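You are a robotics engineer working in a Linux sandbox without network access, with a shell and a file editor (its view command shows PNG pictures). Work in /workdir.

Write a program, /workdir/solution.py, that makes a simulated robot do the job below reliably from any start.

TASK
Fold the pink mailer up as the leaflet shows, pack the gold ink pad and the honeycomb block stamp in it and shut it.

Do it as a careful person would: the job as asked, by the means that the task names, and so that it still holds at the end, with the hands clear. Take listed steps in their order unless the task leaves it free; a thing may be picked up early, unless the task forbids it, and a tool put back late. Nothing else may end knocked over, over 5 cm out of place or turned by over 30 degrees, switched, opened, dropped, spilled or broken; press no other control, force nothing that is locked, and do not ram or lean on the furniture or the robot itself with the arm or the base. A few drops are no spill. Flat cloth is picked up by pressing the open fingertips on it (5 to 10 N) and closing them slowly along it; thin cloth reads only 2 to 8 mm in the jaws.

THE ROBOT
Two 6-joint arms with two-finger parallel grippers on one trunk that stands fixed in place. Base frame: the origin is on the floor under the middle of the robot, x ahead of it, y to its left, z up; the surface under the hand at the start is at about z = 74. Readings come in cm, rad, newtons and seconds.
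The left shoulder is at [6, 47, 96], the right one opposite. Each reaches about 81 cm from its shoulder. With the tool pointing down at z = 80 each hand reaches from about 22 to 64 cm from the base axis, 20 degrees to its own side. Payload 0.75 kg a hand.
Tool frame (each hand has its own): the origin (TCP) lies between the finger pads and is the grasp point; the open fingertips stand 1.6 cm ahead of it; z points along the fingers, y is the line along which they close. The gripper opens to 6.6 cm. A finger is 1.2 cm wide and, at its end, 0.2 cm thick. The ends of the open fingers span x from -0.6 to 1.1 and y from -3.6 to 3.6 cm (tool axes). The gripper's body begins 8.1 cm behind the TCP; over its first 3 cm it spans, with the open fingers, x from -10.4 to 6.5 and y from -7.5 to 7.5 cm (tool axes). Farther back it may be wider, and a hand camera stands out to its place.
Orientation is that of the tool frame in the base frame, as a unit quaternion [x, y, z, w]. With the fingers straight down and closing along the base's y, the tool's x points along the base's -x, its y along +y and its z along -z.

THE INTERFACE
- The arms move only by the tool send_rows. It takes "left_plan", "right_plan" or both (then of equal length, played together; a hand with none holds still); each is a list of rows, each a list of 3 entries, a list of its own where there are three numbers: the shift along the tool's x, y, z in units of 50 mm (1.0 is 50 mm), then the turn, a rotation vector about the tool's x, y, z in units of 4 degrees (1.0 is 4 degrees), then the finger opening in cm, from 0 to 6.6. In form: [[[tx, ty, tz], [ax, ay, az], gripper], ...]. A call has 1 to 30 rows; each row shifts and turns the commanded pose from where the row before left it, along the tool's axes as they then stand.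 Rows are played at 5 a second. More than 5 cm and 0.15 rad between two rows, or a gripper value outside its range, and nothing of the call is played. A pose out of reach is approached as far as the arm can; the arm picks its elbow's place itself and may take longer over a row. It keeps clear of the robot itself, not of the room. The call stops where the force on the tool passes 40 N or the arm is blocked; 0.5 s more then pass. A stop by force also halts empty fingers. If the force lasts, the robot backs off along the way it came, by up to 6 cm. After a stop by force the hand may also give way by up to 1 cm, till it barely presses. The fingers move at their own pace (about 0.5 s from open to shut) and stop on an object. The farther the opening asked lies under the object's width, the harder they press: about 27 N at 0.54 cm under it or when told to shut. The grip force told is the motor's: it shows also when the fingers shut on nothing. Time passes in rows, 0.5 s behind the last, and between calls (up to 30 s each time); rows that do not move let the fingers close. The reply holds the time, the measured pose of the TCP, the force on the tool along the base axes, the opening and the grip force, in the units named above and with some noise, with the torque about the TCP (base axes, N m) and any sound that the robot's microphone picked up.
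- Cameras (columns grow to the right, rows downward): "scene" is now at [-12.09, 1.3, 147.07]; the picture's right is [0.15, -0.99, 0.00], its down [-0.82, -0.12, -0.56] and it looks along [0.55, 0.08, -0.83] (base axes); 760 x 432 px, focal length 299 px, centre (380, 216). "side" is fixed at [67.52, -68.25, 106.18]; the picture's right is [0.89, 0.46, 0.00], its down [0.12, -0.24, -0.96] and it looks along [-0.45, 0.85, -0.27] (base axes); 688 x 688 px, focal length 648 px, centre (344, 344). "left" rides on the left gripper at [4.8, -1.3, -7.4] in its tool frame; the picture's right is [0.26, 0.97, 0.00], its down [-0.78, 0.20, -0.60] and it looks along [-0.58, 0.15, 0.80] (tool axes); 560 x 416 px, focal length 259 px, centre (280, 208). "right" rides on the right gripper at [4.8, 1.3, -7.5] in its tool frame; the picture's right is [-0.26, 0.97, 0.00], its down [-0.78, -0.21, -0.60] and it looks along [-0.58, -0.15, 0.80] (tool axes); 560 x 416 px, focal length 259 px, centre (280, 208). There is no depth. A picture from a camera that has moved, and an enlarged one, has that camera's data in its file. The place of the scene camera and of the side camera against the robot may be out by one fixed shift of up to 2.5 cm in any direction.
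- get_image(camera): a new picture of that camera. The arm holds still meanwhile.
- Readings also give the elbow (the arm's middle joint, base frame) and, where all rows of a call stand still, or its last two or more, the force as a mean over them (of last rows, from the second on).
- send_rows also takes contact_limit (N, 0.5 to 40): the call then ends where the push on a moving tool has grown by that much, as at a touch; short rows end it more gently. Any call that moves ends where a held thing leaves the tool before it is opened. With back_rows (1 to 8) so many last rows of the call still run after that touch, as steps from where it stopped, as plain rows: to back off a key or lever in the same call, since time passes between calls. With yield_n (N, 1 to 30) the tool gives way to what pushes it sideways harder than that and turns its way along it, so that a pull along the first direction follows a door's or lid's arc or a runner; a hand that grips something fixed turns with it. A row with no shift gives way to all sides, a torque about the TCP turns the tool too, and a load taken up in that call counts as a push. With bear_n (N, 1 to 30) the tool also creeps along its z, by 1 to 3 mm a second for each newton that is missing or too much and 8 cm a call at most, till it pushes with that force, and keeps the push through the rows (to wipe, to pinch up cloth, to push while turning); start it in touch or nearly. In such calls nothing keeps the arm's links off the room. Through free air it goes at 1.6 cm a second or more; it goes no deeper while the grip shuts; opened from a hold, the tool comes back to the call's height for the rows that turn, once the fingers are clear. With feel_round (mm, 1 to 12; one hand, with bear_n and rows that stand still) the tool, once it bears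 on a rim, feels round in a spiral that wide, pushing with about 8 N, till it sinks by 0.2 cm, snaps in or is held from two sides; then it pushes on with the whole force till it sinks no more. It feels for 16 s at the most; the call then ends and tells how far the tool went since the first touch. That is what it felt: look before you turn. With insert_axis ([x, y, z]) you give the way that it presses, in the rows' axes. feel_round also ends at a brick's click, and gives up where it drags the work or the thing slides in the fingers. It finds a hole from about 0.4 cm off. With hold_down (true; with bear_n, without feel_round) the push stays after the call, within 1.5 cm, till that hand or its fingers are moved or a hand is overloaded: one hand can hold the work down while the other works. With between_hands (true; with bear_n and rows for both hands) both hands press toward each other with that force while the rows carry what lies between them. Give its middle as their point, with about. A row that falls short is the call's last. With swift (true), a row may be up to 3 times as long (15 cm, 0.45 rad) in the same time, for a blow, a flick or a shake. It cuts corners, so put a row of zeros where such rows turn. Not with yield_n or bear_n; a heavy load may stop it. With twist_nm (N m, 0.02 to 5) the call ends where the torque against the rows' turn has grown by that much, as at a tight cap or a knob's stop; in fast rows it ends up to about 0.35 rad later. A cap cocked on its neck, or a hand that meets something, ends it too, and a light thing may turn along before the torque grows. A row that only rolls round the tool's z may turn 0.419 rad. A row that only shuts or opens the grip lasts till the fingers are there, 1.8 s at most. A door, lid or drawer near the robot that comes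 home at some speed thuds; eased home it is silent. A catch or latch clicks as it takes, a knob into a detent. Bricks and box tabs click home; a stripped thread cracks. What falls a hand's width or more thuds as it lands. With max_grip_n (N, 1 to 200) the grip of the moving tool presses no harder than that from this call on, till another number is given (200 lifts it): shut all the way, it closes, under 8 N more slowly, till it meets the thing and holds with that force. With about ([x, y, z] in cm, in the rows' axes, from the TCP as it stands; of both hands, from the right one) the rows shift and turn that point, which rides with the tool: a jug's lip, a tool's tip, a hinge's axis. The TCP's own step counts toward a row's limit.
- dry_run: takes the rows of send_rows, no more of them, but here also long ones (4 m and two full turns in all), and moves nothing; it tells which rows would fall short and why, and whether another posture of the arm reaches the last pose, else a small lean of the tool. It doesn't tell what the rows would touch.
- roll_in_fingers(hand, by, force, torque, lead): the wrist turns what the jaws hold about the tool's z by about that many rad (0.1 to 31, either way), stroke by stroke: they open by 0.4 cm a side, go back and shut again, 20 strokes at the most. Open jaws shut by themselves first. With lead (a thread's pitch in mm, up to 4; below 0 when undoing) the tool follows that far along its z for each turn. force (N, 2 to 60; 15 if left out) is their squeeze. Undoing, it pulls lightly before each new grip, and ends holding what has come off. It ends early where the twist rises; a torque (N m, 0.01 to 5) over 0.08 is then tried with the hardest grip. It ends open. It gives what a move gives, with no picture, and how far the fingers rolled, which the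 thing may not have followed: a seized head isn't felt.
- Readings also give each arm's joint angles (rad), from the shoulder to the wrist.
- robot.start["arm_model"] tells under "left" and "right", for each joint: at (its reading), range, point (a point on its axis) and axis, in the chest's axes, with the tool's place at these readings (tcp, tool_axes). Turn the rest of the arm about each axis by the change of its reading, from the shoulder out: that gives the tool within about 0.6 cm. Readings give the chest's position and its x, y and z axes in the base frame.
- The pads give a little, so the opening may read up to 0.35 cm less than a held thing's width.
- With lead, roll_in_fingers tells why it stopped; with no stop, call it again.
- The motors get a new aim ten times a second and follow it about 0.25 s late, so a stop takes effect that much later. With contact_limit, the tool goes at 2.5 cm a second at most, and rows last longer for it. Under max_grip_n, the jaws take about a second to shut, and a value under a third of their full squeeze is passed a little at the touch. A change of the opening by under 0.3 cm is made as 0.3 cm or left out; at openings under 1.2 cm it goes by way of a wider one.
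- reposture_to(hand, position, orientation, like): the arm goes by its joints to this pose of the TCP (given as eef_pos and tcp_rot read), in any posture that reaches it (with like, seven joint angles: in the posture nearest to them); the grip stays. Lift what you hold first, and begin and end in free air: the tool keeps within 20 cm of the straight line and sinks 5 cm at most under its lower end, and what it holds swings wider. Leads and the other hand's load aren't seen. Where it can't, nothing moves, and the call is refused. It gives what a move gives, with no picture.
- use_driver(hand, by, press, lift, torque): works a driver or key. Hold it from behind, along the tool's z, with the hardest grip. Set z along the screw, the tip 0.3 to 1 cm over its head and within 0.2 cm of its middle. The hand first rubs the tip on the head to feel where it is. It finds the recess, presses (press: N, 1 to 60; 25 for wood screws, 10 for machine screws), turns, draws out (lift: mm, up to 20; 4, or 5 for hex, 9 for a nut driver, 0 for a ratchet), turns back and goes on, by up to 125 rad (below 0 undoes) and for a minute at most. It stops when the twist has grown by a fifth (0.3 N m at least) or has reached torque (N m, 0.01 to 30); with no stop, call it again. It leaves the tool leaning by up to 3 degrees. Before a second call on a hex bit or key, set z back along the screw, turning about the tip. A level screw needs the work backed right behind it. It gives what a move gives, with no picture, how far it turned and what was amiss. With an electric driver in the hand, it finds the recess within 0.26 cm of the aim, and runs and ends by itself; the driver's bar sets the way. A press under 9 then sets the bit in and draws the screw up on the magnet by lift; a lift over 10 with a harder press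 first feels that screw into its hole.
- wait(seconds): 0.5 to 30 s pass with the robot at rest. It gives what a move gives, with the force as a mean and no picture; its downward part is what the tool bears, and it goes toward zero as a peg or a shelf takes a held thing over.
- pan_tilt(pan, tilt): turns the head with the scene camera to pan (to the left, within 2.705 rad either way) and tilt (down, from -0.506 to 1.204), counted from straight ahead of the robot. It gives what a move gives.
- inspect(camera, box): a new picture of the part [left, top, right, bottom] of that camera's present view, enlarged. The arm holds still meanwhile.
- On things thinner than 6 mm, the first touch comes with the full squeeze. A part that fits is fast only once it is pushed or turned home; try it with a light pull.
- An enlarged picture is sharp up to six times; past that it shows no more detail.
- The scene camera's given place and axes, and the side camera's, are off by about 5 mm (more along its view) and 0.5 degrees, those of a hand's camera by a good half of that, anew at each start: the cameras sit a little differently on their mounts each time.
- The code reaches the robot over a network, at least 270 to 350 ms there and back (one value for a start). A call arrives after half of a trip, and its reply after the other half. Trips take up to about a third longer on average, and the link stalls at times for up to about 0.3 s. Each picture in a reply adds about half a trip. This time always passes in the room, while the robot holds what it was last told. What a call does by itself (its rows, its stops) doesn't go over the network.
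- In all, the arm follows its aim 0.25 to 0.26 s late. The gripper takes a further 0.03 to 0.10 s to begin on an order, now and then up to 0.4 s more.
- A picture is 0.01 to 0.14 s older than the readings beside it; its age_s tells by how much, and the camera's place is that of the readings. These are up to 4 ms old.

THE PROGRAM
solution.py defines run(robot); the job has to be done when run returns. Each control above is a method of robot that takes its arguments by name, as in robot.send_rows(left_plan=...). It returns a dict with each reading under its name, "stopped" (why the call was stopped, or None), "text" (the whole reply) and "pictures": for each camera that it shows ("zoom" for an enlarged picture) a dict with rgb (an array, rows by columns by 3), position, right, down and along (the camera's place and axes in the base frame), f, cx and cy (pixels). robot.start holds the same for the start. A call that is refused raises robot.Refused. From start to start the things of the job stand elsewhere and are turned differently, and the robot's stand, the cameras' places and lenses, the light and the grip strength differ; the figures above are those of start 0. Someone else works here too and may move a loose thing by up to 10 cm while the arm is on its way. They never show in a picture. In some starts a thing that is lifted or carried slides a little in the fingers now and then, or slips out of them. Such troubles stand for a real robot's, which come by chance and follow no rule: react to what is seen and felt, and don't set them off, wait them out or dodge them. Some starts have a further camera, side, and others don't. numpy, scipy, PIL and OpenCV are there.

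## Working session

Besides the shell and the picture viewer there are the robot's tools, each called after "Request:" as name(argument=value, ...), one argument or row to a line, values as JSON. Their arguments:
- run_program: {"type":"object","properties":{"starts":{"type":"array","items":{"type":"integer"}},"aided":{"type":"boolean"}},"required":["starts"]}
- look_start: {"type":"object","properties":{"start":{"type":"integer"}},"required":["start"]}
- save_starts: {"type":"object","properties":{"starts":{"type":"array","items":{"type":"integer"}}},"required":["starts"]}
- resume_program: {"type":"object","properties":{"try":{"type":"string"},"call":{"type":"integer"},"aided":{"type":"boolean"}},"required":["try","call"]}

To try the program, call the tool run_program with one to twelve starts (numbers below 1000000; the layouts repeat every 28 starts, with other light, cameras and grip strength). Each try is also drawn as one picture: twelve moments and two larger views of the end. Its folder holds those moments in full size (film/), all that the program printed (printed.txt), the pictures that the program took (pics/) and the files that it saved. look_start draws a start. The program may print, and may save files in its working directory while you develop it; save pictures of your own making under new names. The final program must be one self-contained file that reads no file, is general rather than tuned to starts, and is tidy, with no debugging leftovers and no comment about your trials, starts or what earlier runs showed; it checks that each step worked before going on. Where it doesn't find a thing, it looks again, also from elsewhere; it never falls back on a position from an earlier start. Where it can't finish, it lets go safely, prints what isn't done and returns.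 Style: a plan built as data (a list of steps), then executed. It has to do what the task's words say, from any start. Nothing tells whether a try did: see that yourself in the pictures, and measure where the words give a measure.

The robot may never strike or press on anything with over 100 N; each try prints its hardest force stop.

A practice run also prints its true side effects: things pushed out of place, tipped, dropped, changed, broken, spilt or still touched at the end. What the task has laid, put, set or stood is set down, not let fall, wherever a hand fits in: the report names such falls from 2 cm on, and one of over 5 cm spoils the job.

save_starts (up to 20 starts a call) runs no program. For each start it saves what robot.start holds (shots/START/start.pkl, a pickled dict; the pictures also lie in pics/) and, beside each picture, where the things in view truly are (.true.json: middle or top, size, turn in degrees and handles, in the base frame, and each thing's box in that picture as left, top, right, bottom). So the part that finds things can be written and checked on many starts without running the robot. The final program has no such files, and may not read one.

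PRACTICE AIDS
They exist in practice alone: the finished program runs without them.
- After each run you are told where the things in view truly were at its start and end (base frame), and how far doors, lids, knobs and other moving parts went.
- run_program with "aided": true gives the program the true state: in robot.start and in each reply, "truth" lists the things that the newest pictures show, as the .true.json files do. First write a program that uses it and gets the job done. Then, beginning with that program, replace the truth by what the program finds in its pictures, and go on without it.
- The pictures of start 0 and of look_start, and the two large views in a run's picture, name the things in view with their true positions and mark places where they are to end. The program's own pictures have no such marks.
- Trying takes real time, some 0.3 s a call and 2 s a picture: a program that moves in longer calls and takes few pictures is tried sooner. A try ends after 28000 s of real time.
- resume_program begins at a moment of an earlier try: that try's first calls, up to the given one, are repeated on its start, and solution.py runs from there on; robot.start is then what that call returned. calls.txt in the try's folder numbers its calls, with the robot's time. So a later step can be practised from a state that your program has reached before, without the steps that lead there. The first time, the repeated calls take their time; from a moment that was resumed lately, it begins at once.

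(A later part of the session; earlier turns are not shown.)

```bash
cd /workdir; ls dev; cat dev/build.sh; cat dev/hooks.py; cat dev/p1_motion.py
```

```text
a1.png
a2.png
build.sh
c1.py
c2.py
clear.py
e1.py
e2.py
e3.py
e4.py
e5.py
fits.pkl
geom.py
hooks.py
kin.py
lib0.py
m1.png
m2.png
mont.py
p1_motion.py
p2_vision.py
p3_job.py
summ.py
t1.py
t2.py
t3.py
t4.py
t5.py
t6.py
t7.py
t8.py
t9.py
vis0.py
x1.py
x2.py
x3.py
x4.py
x5.py
x6.py
x7.py
x8.py
x9.py
#!/bin/bash
# build.sh experiment.py [state.pkl]
cd /workdir/dev
cat p[0-9]_*.py hooks.py $1 > ../solution.py
if [ -n "$2" ]; then python3 -c "
import zlib,base64,pickle,sys
b=open('/workdir/runs/$2','rb').read(); print('STATE=%r'%base64.b64encode(zlib.compress(b)).decode()); print('resume at call',pickle.loads(b)['calls'],file=sys.stderr)" >> ../solution.py; else echo "STATE=None" >> ../solution.py; fi
python3 -m py_compile ../solution.py


# ---------------------------------------------------------------- dev hooks
import pickle, base64, zlib, traceback
np.set_printoptions(precision=2, suppress=True, linewidth=200)
SHORT={'front wall':'F','back wall':'B','lid':'lid','tuck flap':'tuck'}
for _s in ('left','right'):
    for _k,_v in {'front ear':'fe','back ear':'be','outer wall':'out','wall top':'top','inner wall':'in','lid wing':'wing'}.items(): SHORT[_s+' '+_k]=_s[0].upper()+_v
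SHOWN={}
class Spy:
    def __init__(s,robot,calls): s._r=robot; s.start=robot.start; s.Refused=robot.Refused; s.calls=calls; s.last=robot.start; s.truth={}; s.log=[]; s.fresh=set(); s.note(robot.start); s.job=None
    def note(s,r):
        if r.get('truth'): s.fresh=set()
        for t in r.get('truth') or []: s.truth[t['name']]=t; s.fresh.add(t['name'])
    def __getattr__(s,n):
        f=getattr(s._r,n)
        def call(**k):
            r=f(**k); s.calls+=1; s.note(r); s.last=r
            if n=='send_rows':
                known=('t:','chest','head','stops so')+tuple(h+k for h in ('left_','right_') for k in ('eef','tcp','wrist','gripper','joint','elbow'))+('left joints allow','right joints allow')
                extra=[l for l in r['text'].split('\n') if not l.startswith(known) and 'joints allow' not in l and 'mean force' not in l]
                if extra: print('  [%d]'%s.calls,' / '.join(extra)[:300])
                s.log.append({a.name:(a.command,a.target.copy(),a.offset.copy(),a.lead.copy(),a.push.copy(),r[a.name+'_joint angles'],r[a.name+'_wrist_force'],r[a.name+'_wrist_torque']) for a in s.job.rig.arms})
            return r
        return call
def tframe(j):
    T=j.robot.truth; m=T['pink mailer']; yaw=m['yaw']
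    ps={'left outer wall':(-9.32,0),'right outer wall':(9.32,0),'front wall':(0,-5.9),'back wall':(0,5.9)}
    A=[(ps[k],T['pink mailer '+k]['pivot'][:2]) for k in ps if 'pink mailer '+k in j.robot.fresh]+[((0,0),m['centre'][:2])]
    a=np.array([x[0] for x in A],float); b=np.array([x[1] for x in A])
    if len(A)>2:
        a0,b0=a-a.mean(0),b-b.mean(0); y=np.degrees(np.arctan2((a0[:,0]*b0[:,1]-a0[:,1]*b0[:,0]).sum(),(a0*b0).sum())); yaw=np.clip(y,yaw-.5,yaw+.5)
    return Frame(*(b-a@about('z',yaw)[:2,:2].T).mean(0),yaw)
def tie(j): j.tied=np.subtract(j.frame,tframe(j))
def sync(j): j.frame=Frame(*(np.add(tframe(j),j.tied)))
def ang(j,k): return next(j.robot.truth['pink mailer '+n]['now'] for n,v in SHORT.items() if v==k)
def st(j,tag='',arms=(),finger=0):
    R=j.robot; m=R.truth.get('pink mailer')
    h=' '.join('%s%s=%d'%(SHORT[n[12:]],'' if n in R.fresh else '?',round(t['now'])) for n,t in sorted(R.truth.items()) if 'now' in t and n[12:] in SHORT and (abs(t['now']-SHOWN.get(n,0))>=1.5 or tag=='all') and not SHOWN.update({n:t['now']}))
    s=' '.join('%s%s e%s F%s w%.2f'%(a.name[0],np.round(j.frame.local(a.fingertip(finger*a.side)),1),np.round(j.frame.axes.T@(a.pose()[0]-a.aim().position),1),np.round(j.frame.axes.T@a.force).astype(int),a.width) for a in arms)
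    print('%d %s |'%(R.calls,tag),h,'|',m and '%s %s %s %d t%d'%(*m['centre'],m['yaw'],m['tilt']),s)
def snap(j,q=(0,0,4),half=16,cam='scene'):
    c=j.overview if cam=='scene' else j.side_cam; p=j.frame.world(q); u,v=c.project(p); hw=half*c.f/((p-c.position)@c.axes[:,2]); W,H=2*c.centre; hh=hw*H/W
    j.robot.inspect(camera=cam,box=[max(0,int(u-hw)),max(0,int(v-hh)),min(int(W),int(u+hw)),min(int(H),int(v+hh))])
class P_(pickle.Pickler):
    def persistent_id(s,o): return 'robot' if isinstance(o,Spy) else None
    def reducer_override(s,o):
        return NotImplemented
def plain(o,arms):
    if isinstance(o,Arm): return ('@arm',o.name)
    if isinstance(o,tuple) and hasattr(o,'_fields'): return ('@nt',type(o).__name__,[plain(x,arms) for x in o])
    if isinstance(o,list): return [plain(x,arms) for x in o]
    if isinstance(o,dict): return {k:plain(x,arms) for k,x in o.items()}
    return o
def unplain(o,j):
    if isinstance(o,tuple) and len(o) and isinstance(o[0],str):
        if o[0]=='@arm': return getattr(j.rig,o[1])
        if o[0]=='@nt': return globals()[o[1]](*[unplain(x,j) for x in o[2]])
    if isinstance(o,list): return [unplain(x,j) for x in o]
    if isinstance(o,dict): return {k:unplain(x,j) for k,x in o.items()}
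    return o
def save(j,name):
    d=dict(calls=j.robot.calls,truth=j.robot.truth,start={k:v for k,v in j.robot.start.items() if k not in('pictures','truth')},
           job=plain({k:v for k,v in vars(j).items() if k not in('robot','rig')},None),arms=[dict(vars(a)) for a in j.rig.arms])
    pickle.dump(d,open('st_%s.pkl'%name,'wb')); print('SAVED',name,'call',j.robot.calls); st(j,'all')
def begin(robot):
    d=pickle.loads(zlib.decompress(base64.b64decode(STATE))) if STATE else None
    R=Spy(robot,d['calls'] if d else 0)
    if d: R.start=d['start']; R.truth={**d['truth'],**R.truth}
    j=Job(R); R.job=j
    if d:
        for a,v in zip(j.rig.arms,d['arms']): vars(a).update(v)
        vars(j).update(unplain(d['job'],j))
    elif 'side' in robot.start['pictures']: j.side_cam=Camera.of(robot.start['pictures']['side'])
    return j
def run(robot):
    j=begin(robot)
    try: experiment(j)
    except Failed as e: print('FAILED',str(e)[:300],[(f.name,f.lineno) for f in traceback.extract_tb(e.__traceback__)][1:])
    except Exception: print(traceback.format_exc()[-900:])
    pickle.dump(j.robot.log,open('log.pkl','wb'))
def step(j,arm,goals,tag,speed=5,finger=0,**k):
    for i,g in enumerate(goals):
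        j.rig.move({arm:[g]},speed,**k); st(j,'%s.%d'%(tag,i),[arm],finger)
def hold(j,s,x,y,az,tilt,roll=0,force=12,opening=0):
    a=j.rig.arm(s); j.rig.swing({a:j.at(s,x,y,12,az,tilt,roll,opening)})
    j.rig.move({a:[j.at(s,x,y,2,az,tilt,roll,opening),j.at(s,x,y,0.4+0.6*np.sin(np.radians(tilt))*(roll==0),az,tilt,roll,opening,push=(0,0,-force))]},6); st(j,'hold',[a])
def both(j,q,half):
    snap(j,q,half); snap(j,q,half,'side')
def verbose(j,finger=0):
    mv=j.rig.move
    def move(paths,*a,**k):
        import sys
        f=sys._getframe(1)
        if f.f_code.co_name=='go': f=f.f_back
        try: mv(paths,*a,**k)
        finally: st(j,f.f_code.co_name,list(paths),j.finger)
    j.rig.move=move; j.finger=finger
def titem(j,name):
    t=j.robot.truth[name]; return Frame(t['centre'][0],t['centre'][1],t['yaw']%180-180)
import re
from collections import namedtuple

import cv2
import numpy as np
from scipy.ndimage import map_coordinates
from scipy.optimize import least_squares, minimize
from scipy.spatial.transform import Rotation

TABLE = 74.0                    # height of the table top (all lengths in cm)
TIP = 1.6                       # fingertips ahead of the TCP
OPEN = 6.6                      # widest opening of a gripper
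UP = np.array([0.0, 0.0, 1.0])
JOINTS = [0, 1, 3, 4, 5, 6]     # the six moving joints among the seven that are read
JOINT_LAG = np.radians([0.28, 0.45, 0.5, 0.4, 0.3, 0.4])        # how far friction holds a joint back
JOINT_STIFFNESS = np.array([160.0, 260.0, 180.0, 40.0, 40.0, 15.0])  # N m per rad


class Failed(Exception):
    """A step did not get its result."""


# ---------------------------------------------------------------- geometry

def turn(vector):
    """Rotation matrix of a rotation vector (rad)."""
    return cv2.Rodrigues(np.asarray(vector, float))[0]


def turn_vector(matrix):
    return Rotation.from_matrix(matrix).as_rotvec()


def about(axis, degrees):
    return turn(np.eye(3)["xyz".index(axis)] * np.radians(degrees))


def polar(radius, degrees):
    return radius * np.cos(np.radians(degrees)), radius * np.sin(np.radians(degrees))


def pointing(azimuth, tilt, roll=0.0):
    """Tool axes with the fingers leaning from straight down toward an azimuth; at roll 0 they close level."""
    return about("z", azimuth) @ about("y", 180 - tilt) @ about("z", roll)


class Frame(namedtuple("Frame", "x y yaw")):
    """A place on the table: origin and turn (degrees) in the base frame."""

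    @property
    def axes(self):
        return about("z", self.yaw)

    def world(self, points):
        return np.asarray(points, float) @ self.axes.T + [self.x, self.y, TABLE]

    def local(self, points):
        return (np.asarray(points, float) - [self.x, self.y, TABLE]) @ self.axes


# Where a hand is to be: TCP, tool axes, opening, and the force (N) that it is to put on what it touches.
Goal = namedtuple("Goal", "position axes opening push")


def goal(frame, point, axes, opening=0.0, finger=0, push=(0, 0, 0)):
    """The goal that puts a fingertip (-1, +1, or 0 for midway between the two) on a point of a frame."""
    axes = frame.axes @ axes
    return Goal(frame.world(point) - axes @ [0, finger * opening / 2, TIP], axes, opening,
                frame.axes @ np.asarray(push, float))


# ---------------------------------------------------------------- arms

class Arm:
    """One arm's kinematics. True joint angles are the read ones plus `offset`."""

    def __init__(self, name, start):
        model = start["arm_model"][name]
        chest = np.array(start["chest position"])
        self.name = name
        self.side = 1 if name == "right" else -1
        self.rest = np.array(model["at"])[JOINTS]
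        self.limits = np.array(model["range"])[JOINTS] + [0.06, -0.06]
        self.points = np.array(model["point"])[JOINTS] + chest
        self.joint_axes = np.array([a / np.linalg.norm(a) for a in np.array(model["axis"])[JOINTS]])
        self.tcp = np.array(model["tcp"]) + chest
        self.tool = Rotation.from_matrix(np.array(model["tool_axes"]).T).as_matrix()
        self.offset = np.zeros(6)
        self.mount = np.zeros(6)
        self.read(start)
        self.opening = float(np.clip(self.width, 0, OPEN))
        self.restart()

    def read(self, reply):
        self.angles = np.array(reply[self.name + "_joint angles"])[JOINTS]
        self.reading = (np.array(reply[self.name + "_eef_pos"], float),
                        Rotation.from_quat(reply[self.name + "_tcp_rot"]).as_matrix())
        self.width = reply[self.name + "_gripper_width"]
        self.force = np.array(reply[self.name + "_wrist_force"])

    def restart(self):
        """Go on from where the arm is, as the robot does after a stop."""
        self.command = self.reading
        self.target = self.angles + self.offset
        self.lead = np.zeros(6)
        self.push = np.zeros(3)

    def forward(self, angles):
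        """TCP, tool axes and Jacobian."""
        axes, shift, points, lines = np.eye(3), np.zeros(3), [], []
        for point, axis, change in zip(self.points, self.joint_axes, angles - self.rest):
            points.append(axes @ point + shift)
            lines.append(axes @ axis)
            step = turn(lines[-1] * change)
            axes, shift = step @ axes, step @ (shift - points[-1]) + points[-1]
        tcp, lines = axes @ self.tcp + shift, np.array(lines)
        return tcp, axes @ self.tool, np.vstack([np.cross(lines, tcp - points).T, lines.T])

    def inverse(self, position, axes, angles):
        """Joint angles near the given ones for a pose, and by how much (cm) they miss it."""
        weight = np.array([1, 1, 1, 12, 12, 12])
        for _ in range(80):
            tcp, tool, jacobian = self.forward(angles)
            error = np.r_[position - tcp, turn_vector(axes @ tool.T)] * weight
            if np.linalg.norm(error) < 0.01:
                break
            jacobian = jacobian * weight[:, None]
            step = np.linalg.solve(jacobian.T @ jacobian + 0.2 * np.eye(6), jacobian.T @ error)
            angles = np.clip(angles + step * min(1, 0.3 / np.abs(step).max()), *self.limits.T)
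        return angles, np.linalg.norm(error)

    def posture(self, aim):
        """Joint angles for a goal with the wrist bent the usual way, or None if it is out of reach."""
        heading = np.arctan2(*(aim.position - self.points[0])[1::-1]) * self.joint_axes[0, 2]
        for roll in (0, -2, 2):
            angles, miss = self.inverse(aim.position, aim.axes, np.array([heading, 0.4, 1.6, 0, 1.0, roll]))
            if miss < 0.05 and angles[4] > 0:
                return angles
        return None

    def pose(self):
        """The true TCP and tool axes."""
        return self.forward(self.angles + self.offset)[:2]

    def fingertip(self, finger=0):
        position, axes = self.pose()
        return position + axes @ [0, finger * self.width / 2, TIP]

    def aim(self):
        """The goal that the hand was last given."""
        return Goal(*self.forward(self.target)[:2], self.opening, self.push)

    def row(self, angles, opening, push):
        """The row that leads to true joint angles, allowing for joint friction and for a push."""
        change = angles - self.target
        self.lead = np.clip(self.lead + 3 * change, -JOINT_LAG, JOINT_LAG)
        self.target, self.opening, self.push = angles, opening, push
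        give = self.forward(angles)[2][:3].T @ push / 100 / JOINT_STIFFNESS
        position, axes, _ = self.forward(angles - self.offset + self.lead + give)
        shift = self.command[1].T @ (position - self.command[0])
        rotation = turn_vector(self.command[1].T @ axes)
        shift *= min(1, 4.9 / max(np.linalg.norm(shift), 1e-9))
        rotation *= min(1, 0.148 / max(np.linalg.norm(rotation), 1e-9))
        self.command = (self.command[0] + self.command[1] @ shift, self.command[1] @ turn(rotation))
        return [(shift / 5).tolist(), (np.degrees(rotation) / 4).tolist(), float(np.clip(opening, 0, OPEN))]


class Rig:
    """Moves the arms through goals."""

    def __init__(self, robot):
        self.robot = robot
        self.left, self.right = Arm("left", robot.start), Arm("right", robot.start)
        self.arms = (self.left, self.right)
        self.heard = ""

    def arm(self, side):
        return self.right if side > 0 else self.left

    def take(self, reply):
        for arm in self.arms:
            arm.read(reply)
        self.heard += reply["text"]
        return reply

    def play(self, tracks, carrying=False, **options):
        """Play lists of (joint angles, opening, push), one list per arm, all of one length."""
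        done, length = 0, len(next(iter(tracks.values())))
        tracks = {arm: tracks.get(arm, [(arm.target, arm.opening, arm.push)] * length) for arm in self.arms}
        while done < length:
            before = {arm: dict(vars(arm)) for arm in tracks}
            plans = {arm.name + "_plan": [arm.row(*entry) for entry in track[done:done + 30]]
                     for arm, track in tracks.items()}
            forecast = self.robot.dry_run(**plans)["text"]
            if "short" in forecast or "every row is in reach" not in forecast:
                for arm in tracks:
                    vars(arm).update(before[arm])
                raise Failed(forecast)
            stop = self.take(self.robot.send_rows(**plans, **options))["stopped"]
            if stop:
                for arm in tracks:
                    arm.restart()
                if carrying or "left the tool" not in stop:
                    raise Failed(stop)
            done += int(re.search(r"row (\d+)", stop).group(1)) - 1 if stop else 30

    def move(self, paths, speed=8.0, **options):
        """Take each hand along straight lines through its goals, in step with the other (speed in cm/s)."""
        last = {arm: arm.aim() for arm in paths}
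        angles = {arm: arm.target for arm in paths}
        tracks = {arm: [] for arm in paths}
        for index in range(max(map(len, paths.values()))):
            aims = {arm: path[min(index, len(path) - 1)] for arm, path in paths.items()}
            turns = {arm: turn_vector(last[arm].axes.T @ aims[arm].axes) for arm in paths}
            rows = int(np.ceil(max(max(np.linalg.norm(aims[arm].position - last[arm].position) * 5 / speed,
                                       np.linalg.norm(turns[arm]) / 0.11,
                                       np.linalg.norm(aims[arm].push - last[arm].push) / 5,
                                       abs(aims[arm].opening - last[arm].opening) * 2 / speed, 1)
                                   for arm in paths) - 0.01))
            for arm in paths:
                a, b = last[arm], aims[arm]
                for part in np.arange(1, rows + 1) / rows:
                    angles[arm], miss = arm.inverse(a.position + part * (b.position - a.position),
                                                    a.axes @ turn(part * turns[arm]), angles[arm])
                    if miss > 0.3:
                        raise Failed(f"the {arm.name} hand cannot reach {np.round(b.position)}")
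                    tracks[arm].append((angles[arm], a.opening + part * (b.opening - a.opening),
                                        a.push + part * (b.push - a.push)))
            last = aims
        self.play(tracks, **options)

    def swing(self, aims):
        """Take hands through free air to their goals, joint by joint."""
        ends = {arm: arm.posture(aim) for arm, aim in aims.items()}
        rows = 1
        for arm, end in ends.items():
            if end is None:
                raise Failed(f"the {arm.name} hand cannot reach {np.round(aims[arm].position)}")
            for part in np.linspace(0, 1, 5):
                rate = arm.forward(arm.target + part * (end - arm.target))[2] @ (end - arm.target)
                rows = max(rows, np.linalg.norm(rate[:3]) / 3.5, np.linalg.norm(rate[3:]) / 0.12,
                           np.abs(end - arm.target).max() / 0.15)
        parts = np.linspace(0, 1, int(np.ceil(rows)) + 1)[1:]
        self.play({arm: [(arm.target + part * (end - arm.target), aims[arm].opening, np.zeros(3)) for part in parts]
                   for arm, end in ends.items()})

    def pause(self, seconds=0.5):
        self.take(self.robot.wait(seconds=seconds))
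```

```bash
cd /workdir; cat dev/p3_job.py; cat dev/x9.py
```

```text
# ---------------------------------------------------------------- the job

HEAD_TILT = 0.95
FLAT_PLACE = Frame(27.0, 0.0, -90.0)      # the flat blank lies clear of the leaflet here
HALF_WAY = Frame(37.0, 0.0, -90.0)
WORK_PLACE = Frame(41.0, 0.0, -90.0)      # with its lid up it stands clear of the robot's deck here
ROOM = Frame(0.0, 0.0, 0.0)

# Looks at the blank for the calibration, as the right hand takes them:
# azimuth, tilt and roll of the tool, the point looked at (mailer's frame) and the TCP's height over it.
CALIBRATION_LOOKS = [(60, 10, 0, (3, 5), 22), (90, 35, 0, (2, 4), 11), (90, 30, -90, (6, 10), 13),
                     (30, 20, 0, (4, 10), 13), (90, 30, 90, (6, 2), 14), (125, 25, 0, (4, 6), 14),
                     (90, 10, 150, (12, 5), 15), (80, 10, -130, (12, 5), 15)]


class Job:
    def __init__(self, robot):
        self.robot = robot
        self.rig = Rig(robot)
        self.overview = None              # the scene camera, not enlarged
        self.scene_error = np.zeros(6)
        self.frame = None                 # where the mailer is
        self.views, self.places = [], []

    # ------------------------------------------------ moving

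    def at(self, side, x, y, z, azimuth, tilt, roll=0.0, opening=0.0, finger=0, push=(0, 0, 0), nod=0.0):
        """A goal in the mailer's frame, given for its right side and mirrored for the left."""
        axes = pointing(azimuth if side > 0 else 180 - azimuth, tilt, side * roll) @ about("y", nod)
        return goal(self.frame, (side * x, y, z), axes, opening, side * finger, np.multiply(push, (side, 1, 1)))

    def rise(self, arms, height):
        paths = {}
        for arm in arms:
            aim = arm.aim()
            paths[arm] = [aim._replace(position=aim.position + UP * max(0, TABLE + height - aim.position[2]),
                                       push=np.zeros(3))]
        self.rig.move(paths, 12)

    def park(self, arms=None, height=14):
        arms = arms or self.rig.arms
        self.rise(arms, height)
        self.rig.swing({arm: goal(ROOM, (30, -arm.side * 38, 22), pointing(arm.side * 60, 10), arm.opening)
                        for arm in arms})

    # ------------------------------------------------ looking

    def scene(self, corners):
        """An enlarged scene picture that holds these points: its colours and the camera as told."""
        pixels = self.overview.moved(self.scene_error, self.overview.position).project(corners)
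        size = 2 * self.overview.centre
        middle = (pixels.min(0) + pixels.max(0)) / 2
        half = min((np.ptp(pixels, axis=0) / size).max(), 1) * size / 2
        middle = np.clip(middle, half, size - half)
        box = [int(v) for v in np.r_[middle - half, middle + half]]
        picture = self.robot.inspect(camera="scene", box=box)["pictures"]["zoom"]
        return Colours(picture["rgb"]), Camera.of(picture)

    def find_blank(self):
        """Find the flat blank with the scene camera and keep the view for the calibration."""
        colours, told = self.scene(ROOM.world([(15, -45, 0), (15, 45, 0), (70, 0, 0)]))
        frame = search_blank(colours, told.moved(self.scene_error, told.position))
        if frame is None:
            raise Failed("the flat mailer is not to be seen")
        colours, told = self.scene(frame.world(lifted(OUTLINE * 1.15, 0)))
        sighting = match_blank(colours, told.moved(self.scene_error, told.position), frame, frame.world((0, 0, 0)),
                               np.array([1, 1, 1.5, 0.01, 0.01, 0.04]))
        if sighting is None:
            raise Failed("the mailer's outline is not clear")
        self.places.append(frame)
        self.views.append(View(None, None, told, sighting, len(self.places) - 1))
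        self.refit()

    def refit(self):
        self.scene_error, self.places, self.rest = calibrate(self.rig.arms, self.views, self.places)
        self.frame = self.places[-1]

    def look_by_hand(self, arm, looks):
        for azimuth, tilt, roll, point, height in looks:
            axes = pointing(arm.side * azimuth, tilt, arm.side * roll)
            sight = axes @ [-0.35, 0, 0.93]
            position = self.frame.world((arm.side * point[0], point[1], 0)) + sight * height / sight[2]
            position[0] = np.clip(position[0], 27, 46)
            while arm.posture(Goal(position, axes, OPEN, np.zeros(3))) is None and arm.side * position[1] > -30:
                position[1] -= 2 * arm.side
            self.rig.swing({arm: Goal(position, axes, OPEN, np.zeros(3))})
            self.rig.pause()
            picture = self.robot.get_image(camera=arm.name)["pictures"][arm.name]
            told = Camera.of(picture)
            sighting = match_blank(Colours(picture["rgb"]), hand_camera(arm, arm.angles, told, arm.offset, arm.mount),
                                   self.frame, arm.pose()[0], np.array([1.5, 1.5, 0.7, 0.05, 0.05, 0.05]))
            if sighting is not None:
                self.views.append(View(arm, arm.angles, told, sighting, len(self.places) - 1))
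        self.park([arm])
        self.refit()

    # ------------------------------------------------ steps

    def get_ready(self):
        self.park()
        self.robot.pan_tilt(pan=0.0, tilt=HEAD_TILT)
        self.overview = Camera.of(self.robot.get_image(camera="scene")["pictures"]["scene"])

    def calibrate_hands(self):
        self.find_blank()
        for arm in self.rig.arms:
            self.look_by_hand(arm, CALIBRATION_LOOKS)

    def slide(self, spots, places, force=7):
        """Press both hands on the mailer and slide it through places."""
        def hands(frame, z, push):
            return {arm: goal(frame, (arm.side * spots[0], spots[1], z), frame.axes.T @ pointing(arm.side * 70, 30),
                              push=(0, 0, -push)) for arm in self.rig.arms}

        start = self.frame
        self.rig.swing(hands(start, 10, 0))
        stages = [hands(start, 2, 0), hands(start, 0.6, 0), hands(start, 0.6, force)]
        for place in places:
            stages += [hands(Frame(*(np.array(start) + part * np.subtract(place, start))), 0.6, force)
                       for part in (0.25, 0.5, 0.75, 1)]
            start = place
        stages += [hands(start, 0.6, 0), hands(start, 3, 0)]
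        self.rig.move({arm: [stage[arm] for stage in stages] for arm in self.rig.arms}, 5)
        self.frame = start
        self.park()

    def square_blank(self):
        self.slide((12, 9), [self.frame._replace(x=min(self.frame.x, FLAT_PLACE.x + 2)), FLAT_PLACE])
        self.find_blank()

    def go(self, side, goals, speed=5):
        self.rig.move({self.rig.arm(side): goals}, speed)

    def hold(self, side, x, y, azimuth, tilt, roll=0.0, opening=OPEN, force=18):
        """Press the mailer's bottom onto the table with both fingertips."""
        def spot(z, push=0):
            return self.at(side, x, y, z, azimuth, tilt, roll, opening, push=(0, 0, -push))

        self.rig.swing({self.rig.arm(side): spot(12)})
        self.go(side, [spot(2), spot(CARD + 0.6 * np.sin(np.radians(tilt)), force)], 8)

    def drag(self, side, place):
        """Take the mailer to a place with the hand that presses on it."""
        start, aim = self.frame, self.rig.arm(side).aim()
        point, axes = start.local(aim.position), start.axes.T @ aim.axes
        way = np.r_[np.subtract(place, start)[:2], 0]
        push = 4 * way / max(np.linalg.norm(way), 2) - 10 * UP
        steps = [Frame(*(start + part * np.subtract(place, start))) for part in (0.25, 0.5, 0.75, 1)]
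        self.go(side, [Goal(step.world(point), step.axes @ axes, aim.opening, push) for step in steps], 4)
        self.frame = place

    def pry(self, side, y, edge, crease):
        """Catch a flat flap's edge with one fingertip and carry it up, so that it stays a little raised."""
        def tip(x, z, tilt=8):
            return self.at(side, x, y, z, 180, tilt, 90, 5, -1)

        self.rig.swing({self.rig.arm(side): tip(edge + 2, 8)})
        self.go(side, [tip(edge + 1.4, 2), tip(edge + 0.9, -0.25)], 6)
        self.go(side, [tip(edge - 1, -0.25)], 2)
        self.go(side, [tip(edge - 1, 0.9)], 1)
        arc = [np.add(polar((edge - crease - 1) * (1 - 0.08 * part), 50 * part), (crease, 0.4))
               for part in (0.4, 0.6, 0.8, 1)]
        self.go(side, [tip(x, z, 8 + 2 * z) for x, z in arc], 3)
        self.go(side, [tip(edge + 2, arc[-1][1], 20)], 8)

    def wall_finger(self, end, x, angle, force=0.0, opening=4.5, yaw=0.0):
        """The right hand with a finger behind the front (-1) or back (+1) wall, and one before it."""
        y, z = polar(np.interp(angle, (90, 130), (4.4, 4.8)), angle)
        roll = 90 - end * np.interp(angle, (20, 90, 160), (0, 90, 90))
        push = polar(force, angle + 90)
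        return self.at(1, x, end * (HALF_WIDTH + y), z + np.interp(angle, (0, 15, 90), (0.15, 0.4, 0.2)),
                       180 + end * yaw, np.interp(angle, (0, 20, 110, 160), (45, 52, 52, 40)), roll, opening, -1,
                       (0, end * push[0], push[1]))

    def lift_wall(self, end):
        """Slip a finger under the raised ear and bring its wall upright; press the ear flat, or it would dig in."""
        self.rig.swing({self.rig.right: self.wall_finger(end, 17, 40)})
        self.go(1, [self.wall_finger(end, 16.5, 0), self.wall_finger(end, 11, 0)], 7)
        self.go(1, [self.wall_finger(end, 8.2, 0)], 3)
        self.go(1, [self.wall_finger(end, 8.2, angle, 2.5 + 0.055 * angle) for angle in np.linspace(10, 92, 8)], 4)
        self.go(1, [self.wall_finger(end, 8.8, angle) for angle in (80, 60, 40, 25)]
                + [self.wall_finger(end, 7.0, 25)], 7)
        self.go(1, [self.wall_finger(end, 7.0, angle, force, opening, yaw) for angle, force, opening, yaw in [
            (50, 2, 4.5, 0), (65, 3, 4.5, 0), (80, 4, 4.5, 0), (86, 4, 0.7, 0), (86, 4, 0.7, 26), (86, 4, 1.6, 26)]], 4)

    def leave_wall(self, end, angles):
        self.go(1, [self.wall_finger(end, 7.8, angle) for angle in angles] + [self.wall_finger(end, 17, angles[-1])], 6)

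    def wall_pusher(self, angle, force=0.0, x=7.8):
        """The right hand with its shut fingers on the outside of the back wall."""
        y, z = np.add(polar(5.0, angle), polar(0.3, angle - 90))
        return self.at(1, x, HALF_WIDTH + y, z + 0.15, np.interp(angle, (40, 80, 150), (180, 198, 192)),
                       np.interp(angle, (110, 160), (52, 40)), push=(0, *polar(force, angle + 90)))

    def crease_back_wall(self):
        self.rig.swing({self.rig.right: self.wall_pusher(45, x=18)})
        self.go(1, [self.wall_pusher(25, x=16), self.wall_pusher(25, x=8.3)], 6)
        for angles in ((45, 60, 75), (90, 105), (120, 135), (150, 162)):
            self.go(1, [self.wall_pusher(angle, 0.07 * (angle - 20)) for angle in angles], 4)
        self.go(1, [self.wall_pusher(angle) for angle in (145, 125, 105, 85)]
                + [self.wall_pusher(70), self.wall_pusher(70, x=17)], 6)

    def crease_front_wall(self):
        self.go(1, [self.wall_finger(-1, 7.5, angle, force, opening, yaw) for angle, force, opening, yaw in [
            (100, 6, 1.8, 10), (110, 7, 2.5, 5), (125, 9, 3.5, 5), (140, 10, 3.5, 10), (152, 11, 3.2, 15),
            (164, 12, 3, 15)]], 4)
        self.go(1, [self.wall_finger(-1, 7.8, angle, 0, 3.5, 10) for angle in (150, 130, 110, 90)]
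                + [self.wall_finger(-1, 8, 65), self.wall_finger(-1, 17, 65)], 6)

    def ear_finger(self, side, end, wall, angle, force=0.0):
        """A hand with its shut fingers on the outside of an ear."""
        name = "back" if end > 0 else "front"
        axes, shift = hinged({name: wall, (name + " ear", 1): angle})[name + " ear", 1]
        azimuth = np.interp(angle, (50, 130), (180, 150)) if end > 0 else 180
        return self.at(side, *(axes @ [EAR_X + 4.2, end * (HALF_WIDTH + 3), -0.3] + shift), azimuth,
                       np.interp(angle, (50, 130), (45, 33)), push=force * axes[:, 2])

    def fold_ear(self, side, end, wall):
        start = self.ear_finger(side, end, wall, -50)
        outside = start._replace(position=start.position + self.frame.axes @ [4 * side, 0, 1])
        self.rig.swing({self.rig.arm(side): outside._replace(position=outside.position + 4 * UP)})
        self.go(side, [outside, start], 7)
        self.go(side, [self.ear_finger(side, end, np.interp(angle, (0, 40), (wall, wall + 8)), angle, 1 + angle / 70)
                       for angle in np.linspace(-25, 150, 12)], 5)
        self.go(side, [self.ear_finger(side, end, wall, angle) for angle in (120, 90, 60, 40)], 7)
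        self.rise([self.rig.arm(side)], 12)

    def roll_fingers(self, side, outer, inner, tilt, lift=0.0, squeeze=0.0):
        """A hand with one fingertip on the inner wall and one outside the outer wall (degrees folded)."""
        axes, shift = hinged({("outer", 1): outer, ("top", 1): inner / 2, ("inner", 1): inner / 2})["inner", 1]
        x, _, z = axes @ [INNER_X + 4.9, 0, -0.1] + shift
        span = HALF_LENGTH + 0.3 + z / np.tan(np.radians(outer)) - x
        return self.at(side, x, 0, z + lift, 180, tilt, -90,
                       np.clip(span / np.cos(np.radians(tilt)) - squeeze, 0, OPEN), -1, nod=8)

    def raise_side(self, side):
        """Pry a side flap up, reach under it and carry it over, so that it stays half raised."""
        def tip(radius, angle, tilt):
            x, z = polar(radius, angle)
            return self.at(side, HALF_LENGTH + x, 0, z + 0.2, 180, tilt, 90, 5, -1)

        self.pry(side, 0, SIDE_END, HALF_LENGTH)
        self.go(side, [tip(14.2, 4, 40), tip(13, 1.5, 42), tip(10.4, 3, 42)], 5)
        self.go(side, [tip(np.interp(angle, (0, 40, 105), (10.4, 9.9, 9.5)), angle, np.interp(angle, (40, 105), (42, 25)))
                       for angle in np.linspace(10, 105, 10)], 6)
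        self.go(side, [tip(10, 85, 25), tip(11, 65, 25), tip(13, 50, 25), tip(18, 48, 25)], 8)

    def ear_fingers(self, back, front, lift=0.0, force=0.0):
        """The left hand with the flanks of its fingers on the top edges of the left ears."""
        places = hinged({"back": back, "front": front, ("back ear", 1): 75, ("front ear", 1): 75})
        tips = [places[name, 1][0] @ [EAR_X + 4.9, end * (HALF_WIDTH + 4.6), CARD / 2] + places[name, 1][1]
                for name, end in (("back ear", 1), ("front ear", -1))]
        x, y, z = np.mean(tips, 0)
        return self.at(-1, x - 2.2, y, z + 0.58 + lift, 180, 74, 0, min(OPEN, tips[0][1] - tips[1][1] - 0.3),
                       push=(0, 0, -force))

    def draw_walls_upright(self, back, front):
        self.rise([self.rig.left], 14)
        above = self.ear_fingers(back, front, 6)
        self.rig.swing({self.rig.left: above._replace(position=above.position + self.frame.axes @ [-3, 0, 2])})
        self.go(-1, [above, self.ear_fingers(back, front, 1)], 6)
        self.go(-1, [self.ear_fingers(back + part * (93 - back), front + part * (93 - front), 0, 4 + 8 * part)
                     for part in (0, 0.33, 0.66, 1)], 2)

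    def spread_ears(self):
        """Push the open left hand through between the left ears, so that they stay out of their side wall's way."""
        def hand(x, z, force=0):
            return self.at(-1, x, 0, z, 180, 62, 0, OPEN, push=(-force, 0, 0))

        self.go(-1, [hand(15, 9), hand(14, 3)], 7)
        self.go(-1, [hand(11, 3, 2), hand(7, 3, 6), hand(3.8, 3, 6)], 4)
        self.go(-1, [hand(8, 3), hand(14, 4), hand(16, 12)], 7)

    def start_roll(self, side):
        first = self.roll_fingers(side, 37, 18, 6)
        self.rig.swing({self.rig.arm(side): first._replace(position=first.position + self.frame.axes @ [4.5 * side, 0, 5])})
        self.go(side, [first._replace(position=first.position + self.frame.axes @ [3 * side, 0, 0]), first], 6)
        self.go(side, [self.roll_fingers(side, *stage) for stage in
                       ((45, 25, 9), (60, 35, 14), (72, 45, 18), (80, 65, 18))], 4)

    def finish_roll(self, side):
        self.go(side, [self.roll_fingers(side, *stage) for stage in (
            (85, 90, 15), (86, 110, 10), (86, 130, 2), (87, 145, -3, 0.3), (88, 157, -4, 0.5, 0.2),
            (90, 166, 2, 0.9, 0.5))], 3)
        self.seat_tabs(side)

    def seat_tabs(self, side):
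        self.rig.heard = ""
        for _ in range(3):
            for tilt in (6, -11):
                self.go(side, [self.roll_fingers(side, 90, 182, tilt, 1, 1)] * 4, 2)
            if "click" in self.rig.heard:
                break
        self.go(side, [self.roll_fingers(side, 90, 182, 0, 1, 1)], 2)

    def leave_side(self, side):
        self.go(side, [self.at(side, 8.9, 0, z, 180, 0, -90, 3, nod=8) for z in (2.5, 13)], 6)

    def pack(self, side, item, width, x):
        """Take a thing by its long sides and set it down in the mailer."""
        arm = self.rig.arm(side)

        def hand(frame, point, opening):
            return goal(frame, point, pointing(90, 17, 180), opening)

        self.rig.swing({arm: hand(item, (0, 0, 10), OPEN)})
        self.go(side, [hand(item, (0, 0.2, 3.5), OPEN), hand(item, (0, 0.2, 0.7), OPEN)], 5)
        self.rig.move({arm: [hand(item, (0, 0.2, 0.7), 0)]}, 8, max_grip_n=20)
        self.rig.pause()
        self.go(side, [hand(item, (0, 0.2, 12), 0)], 8)
        self.rig.swing({arm: hand(self.frame, (side * 26, -3, 12), 0)})
        self.go(side, [hand(self.frame, (side * x, -1.5, 10), 0)], 10)
        self.go(side, [hand(self.frame, (side * x, 0, 8), 0), hand(self.frame, (side * x, 0.5, 0.9), 0)], 4)
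        self.rig.move({arm: [hand(self.frame, (side * x, 0.5, 0.9), width + 0.6)] * 3}, 20, max_grip_n=200)
        self.go(side, [hand(self.frame, (side * x, 0.2, 3), width + 0.6), hand(self.frame, (side * x, -0.8, 9), width + 0.6)], 5)
        self.go(side, [hand(self.frame, (side * 26, -3, 13), width + 0.6)], 12)

    def hold_front_wall(self, side):
        def hand(z, opening, push=0):
            return self.at(side, 0.6, -HALF_WIDTH + 0.1, z, 180, 15, 180, opening, push=(0, 0, -push))

        self.rig.swing({self.rig.arm(side): hand(12, 3)})
        self.go(side, [hand(2.9, 3), hand(2.9, 0), hand(2.9, 0), hand(2.9, 0), hand(2.9, 0, 12)], 6)

    def let_go(self, side, opening):
        aim = self.rig.arm(side).aim()._replace(push=np.zeros(3))
        self.go(side, [aim, aim._replace(opening=opening), aim._replace(opening=opening)])

    def tuck_fingers(self, angle, opening, x=5.2, force=0.0):
        """The right hand with the tuck flap between its fingers, from the side."""
        axes, shift = hinged({"back": 89, "tuck": angle})["tuck"]
        return goal(self.frame, axes @ [x, TUCK_Y + 3, CARD / 2] + shift, about("x", angle) @ pointing(180, 84, 180),
                    opening, push=(0, force, 0))

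    def fold_tuck(self):
        self.rig.swing({self.rig.right: self.tuck_fingers(0, 4, 14)})
        self.go(1, [self.tuck_fingers(0, 4)] + [self.tuck_fingers(0, 0)] * 3, 6)
        for angles in ((15, 30, 45), (60, 75), (90, 100), (112,)):
            self.go(1, [self.tuck_fingers(angle, 0, force=1 + angle / 50) for angle in angles], 4)
        self.go(1, [self.tuck_fingers(angle, 0) for angle in (95, 80, 62)] + [self.tuck_fingers(62, 2.5)] * 2
                + [self.tuck_fingers(62, 2.5, 15)], 6)

    def lid_fingers(self, lid, tuck, force=0.0, w=3.3):
        """The right hand with its nearer fingertip on the outside of the tuck flap and the other over the lid."""
        axes, shift = hinged({"back": 89, "lid": lid, "tuck": tuck})["tuck"]
        return self.at(1, *(axes @ [-2.5, TUCK_Y + w, 0] + shift), 90, np.interp(lid, (0, 55), (8, 18)), -90, OPEN, 1,
                       force * axes[:, 2])

    def backstop(self, y, z, force=0.0, x=2):
        """The left hand with the flank of its shut fingers behind the back wall."""
        return goal(self.frame, (-x, HALF_WIDTH + 0.45 + y, z), pointing(0, 65, 0) @ about("x", 19), push=(0, -force, 0))

    def wing_finger(self, side, angle, force=0.0, give=0.0):
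        """A hand with its nearer fingertip on the outside of a wing and the other behind the lid."""
        x, y = polar(3.7, angle)
        y += give * np.interp(angle, (0, 20, 60, 90, 125), (0, 1.3, 1.2, 0.5, 0))
        opening = np.interp(angle, (90, 110, 135, 150, 180), (OPEN, 5.2, 3.6, 2.5, 0))
        push = polar(force, -90 - angle)
        return self.at(side, WING_X + x, HALF_WIDTH - 0.2 - y, 12, np.interp(angle, (20, 90), (192, 180)), 72, 0,
                       opening, 1, (*push, 0))

    def fold_wing(self, side):
        start = self.wing_finger(side, -25)
        outside = start._replace(position=start.position + self.frame.axes @ [5 * side, -1, 0])
        self.rig.swing({self.rig.arm(side): outside})
        self.go(side, [start], 6)
        for angles in ((0, 10, 20), (32, 45), (58, 70), (80, 90), (100, 110), (122, 135), (150, 165)):
            self.go(side, [self.wing_finger(side, angle, min(1 + angle / 30, 5) * (angle < 130), 1) for angle in angles], 4)
        self.go(side, [self.wing_finger(side, 180)] * 4, 4)
        self.go(side, [self.wing_finger(side, angle) for angle in (160, 140, 120, 100, 80)], 5)
        self.go(side, [self.at(side, 18, 2.5, 14, 180, 72, 0, OPEN, 1)], 8)

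    def shut_lid(self):
        self.rig.swing({self.rig.left: self.backstop(2, 9, x=16)})
        self.go(-1, [self.backstop(1.5, 4), self.backstop(0.2, 3.5)], 7)
        start = self.lid_fingers(0, 55)
        self.rig.swing({self.rig.right: start._replace(position=start.position + self.frame.axes @ [16, 0, 3])})
        self.go(1, [start._replace(position=start.position + self.frame.axes @ [0, 0, 2.5])], 10)
        self.go(1, [start], 5)
        for lid, tuck in ((5, 70), (15, 80), (25, 86), (35, 90), (45, 96), (54, 104), (58, 112), (64, 112), (70, 110)):
            force = (tuck - 55) / 7
            self.rig.move({self.rig.right: [self.lid_fingers(lid, tuck, force)],
                           self.rig.left: [self.backstop(0, 3.5, max(0, -force * np.cos(np.radians(lid + tuck))))]}, 3)

    def press_lid(self):
        def hand(y, z, force=0):
            return self.at(1, -2.5, y, z, 90, 18, -90, OPEN, -1, (0, 0, -force))

        self.go(1, [hand(-0.2, 8.4)], 3)
        self.go(1, [hand(-1.5, 7.8, 4)], 3)
        self.go(1, [hand(-2.2, 6.4, 10)], 3)
        self.go(1, [hand(-2.2, 9), hand(-2.2, 14)], 4)
def experiment(j):
    R=j.rig.right; L=j.rig.left; verbose(j,0)
    j.hold_front_wall(-1); sync(j); j.drag(-1,Frame(36,0,-90)); sync(j); j.fold_tuck(); 
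    import builtins; P=builtins.print; builtins.print=lambda *a,**k:0
    j.fold_wing(1); j.let_go(-1,2); j.park(); sync(j)
    j.hold_front_wall(1); sync(j); j.fold_wing(-1); j.let_go(1,2); j.park(); sync(j)
    builtins.print=P
    save(j,'wings'); both(j,(0,3,10),22); j.finger=1
    j.shut_lid(); both(j,(0,0,6),14); save(j,'entered'); j.finger=-1
    j.press_lid(); j.park(); st(j,'all'); both(j,(0,0,6),14)
```

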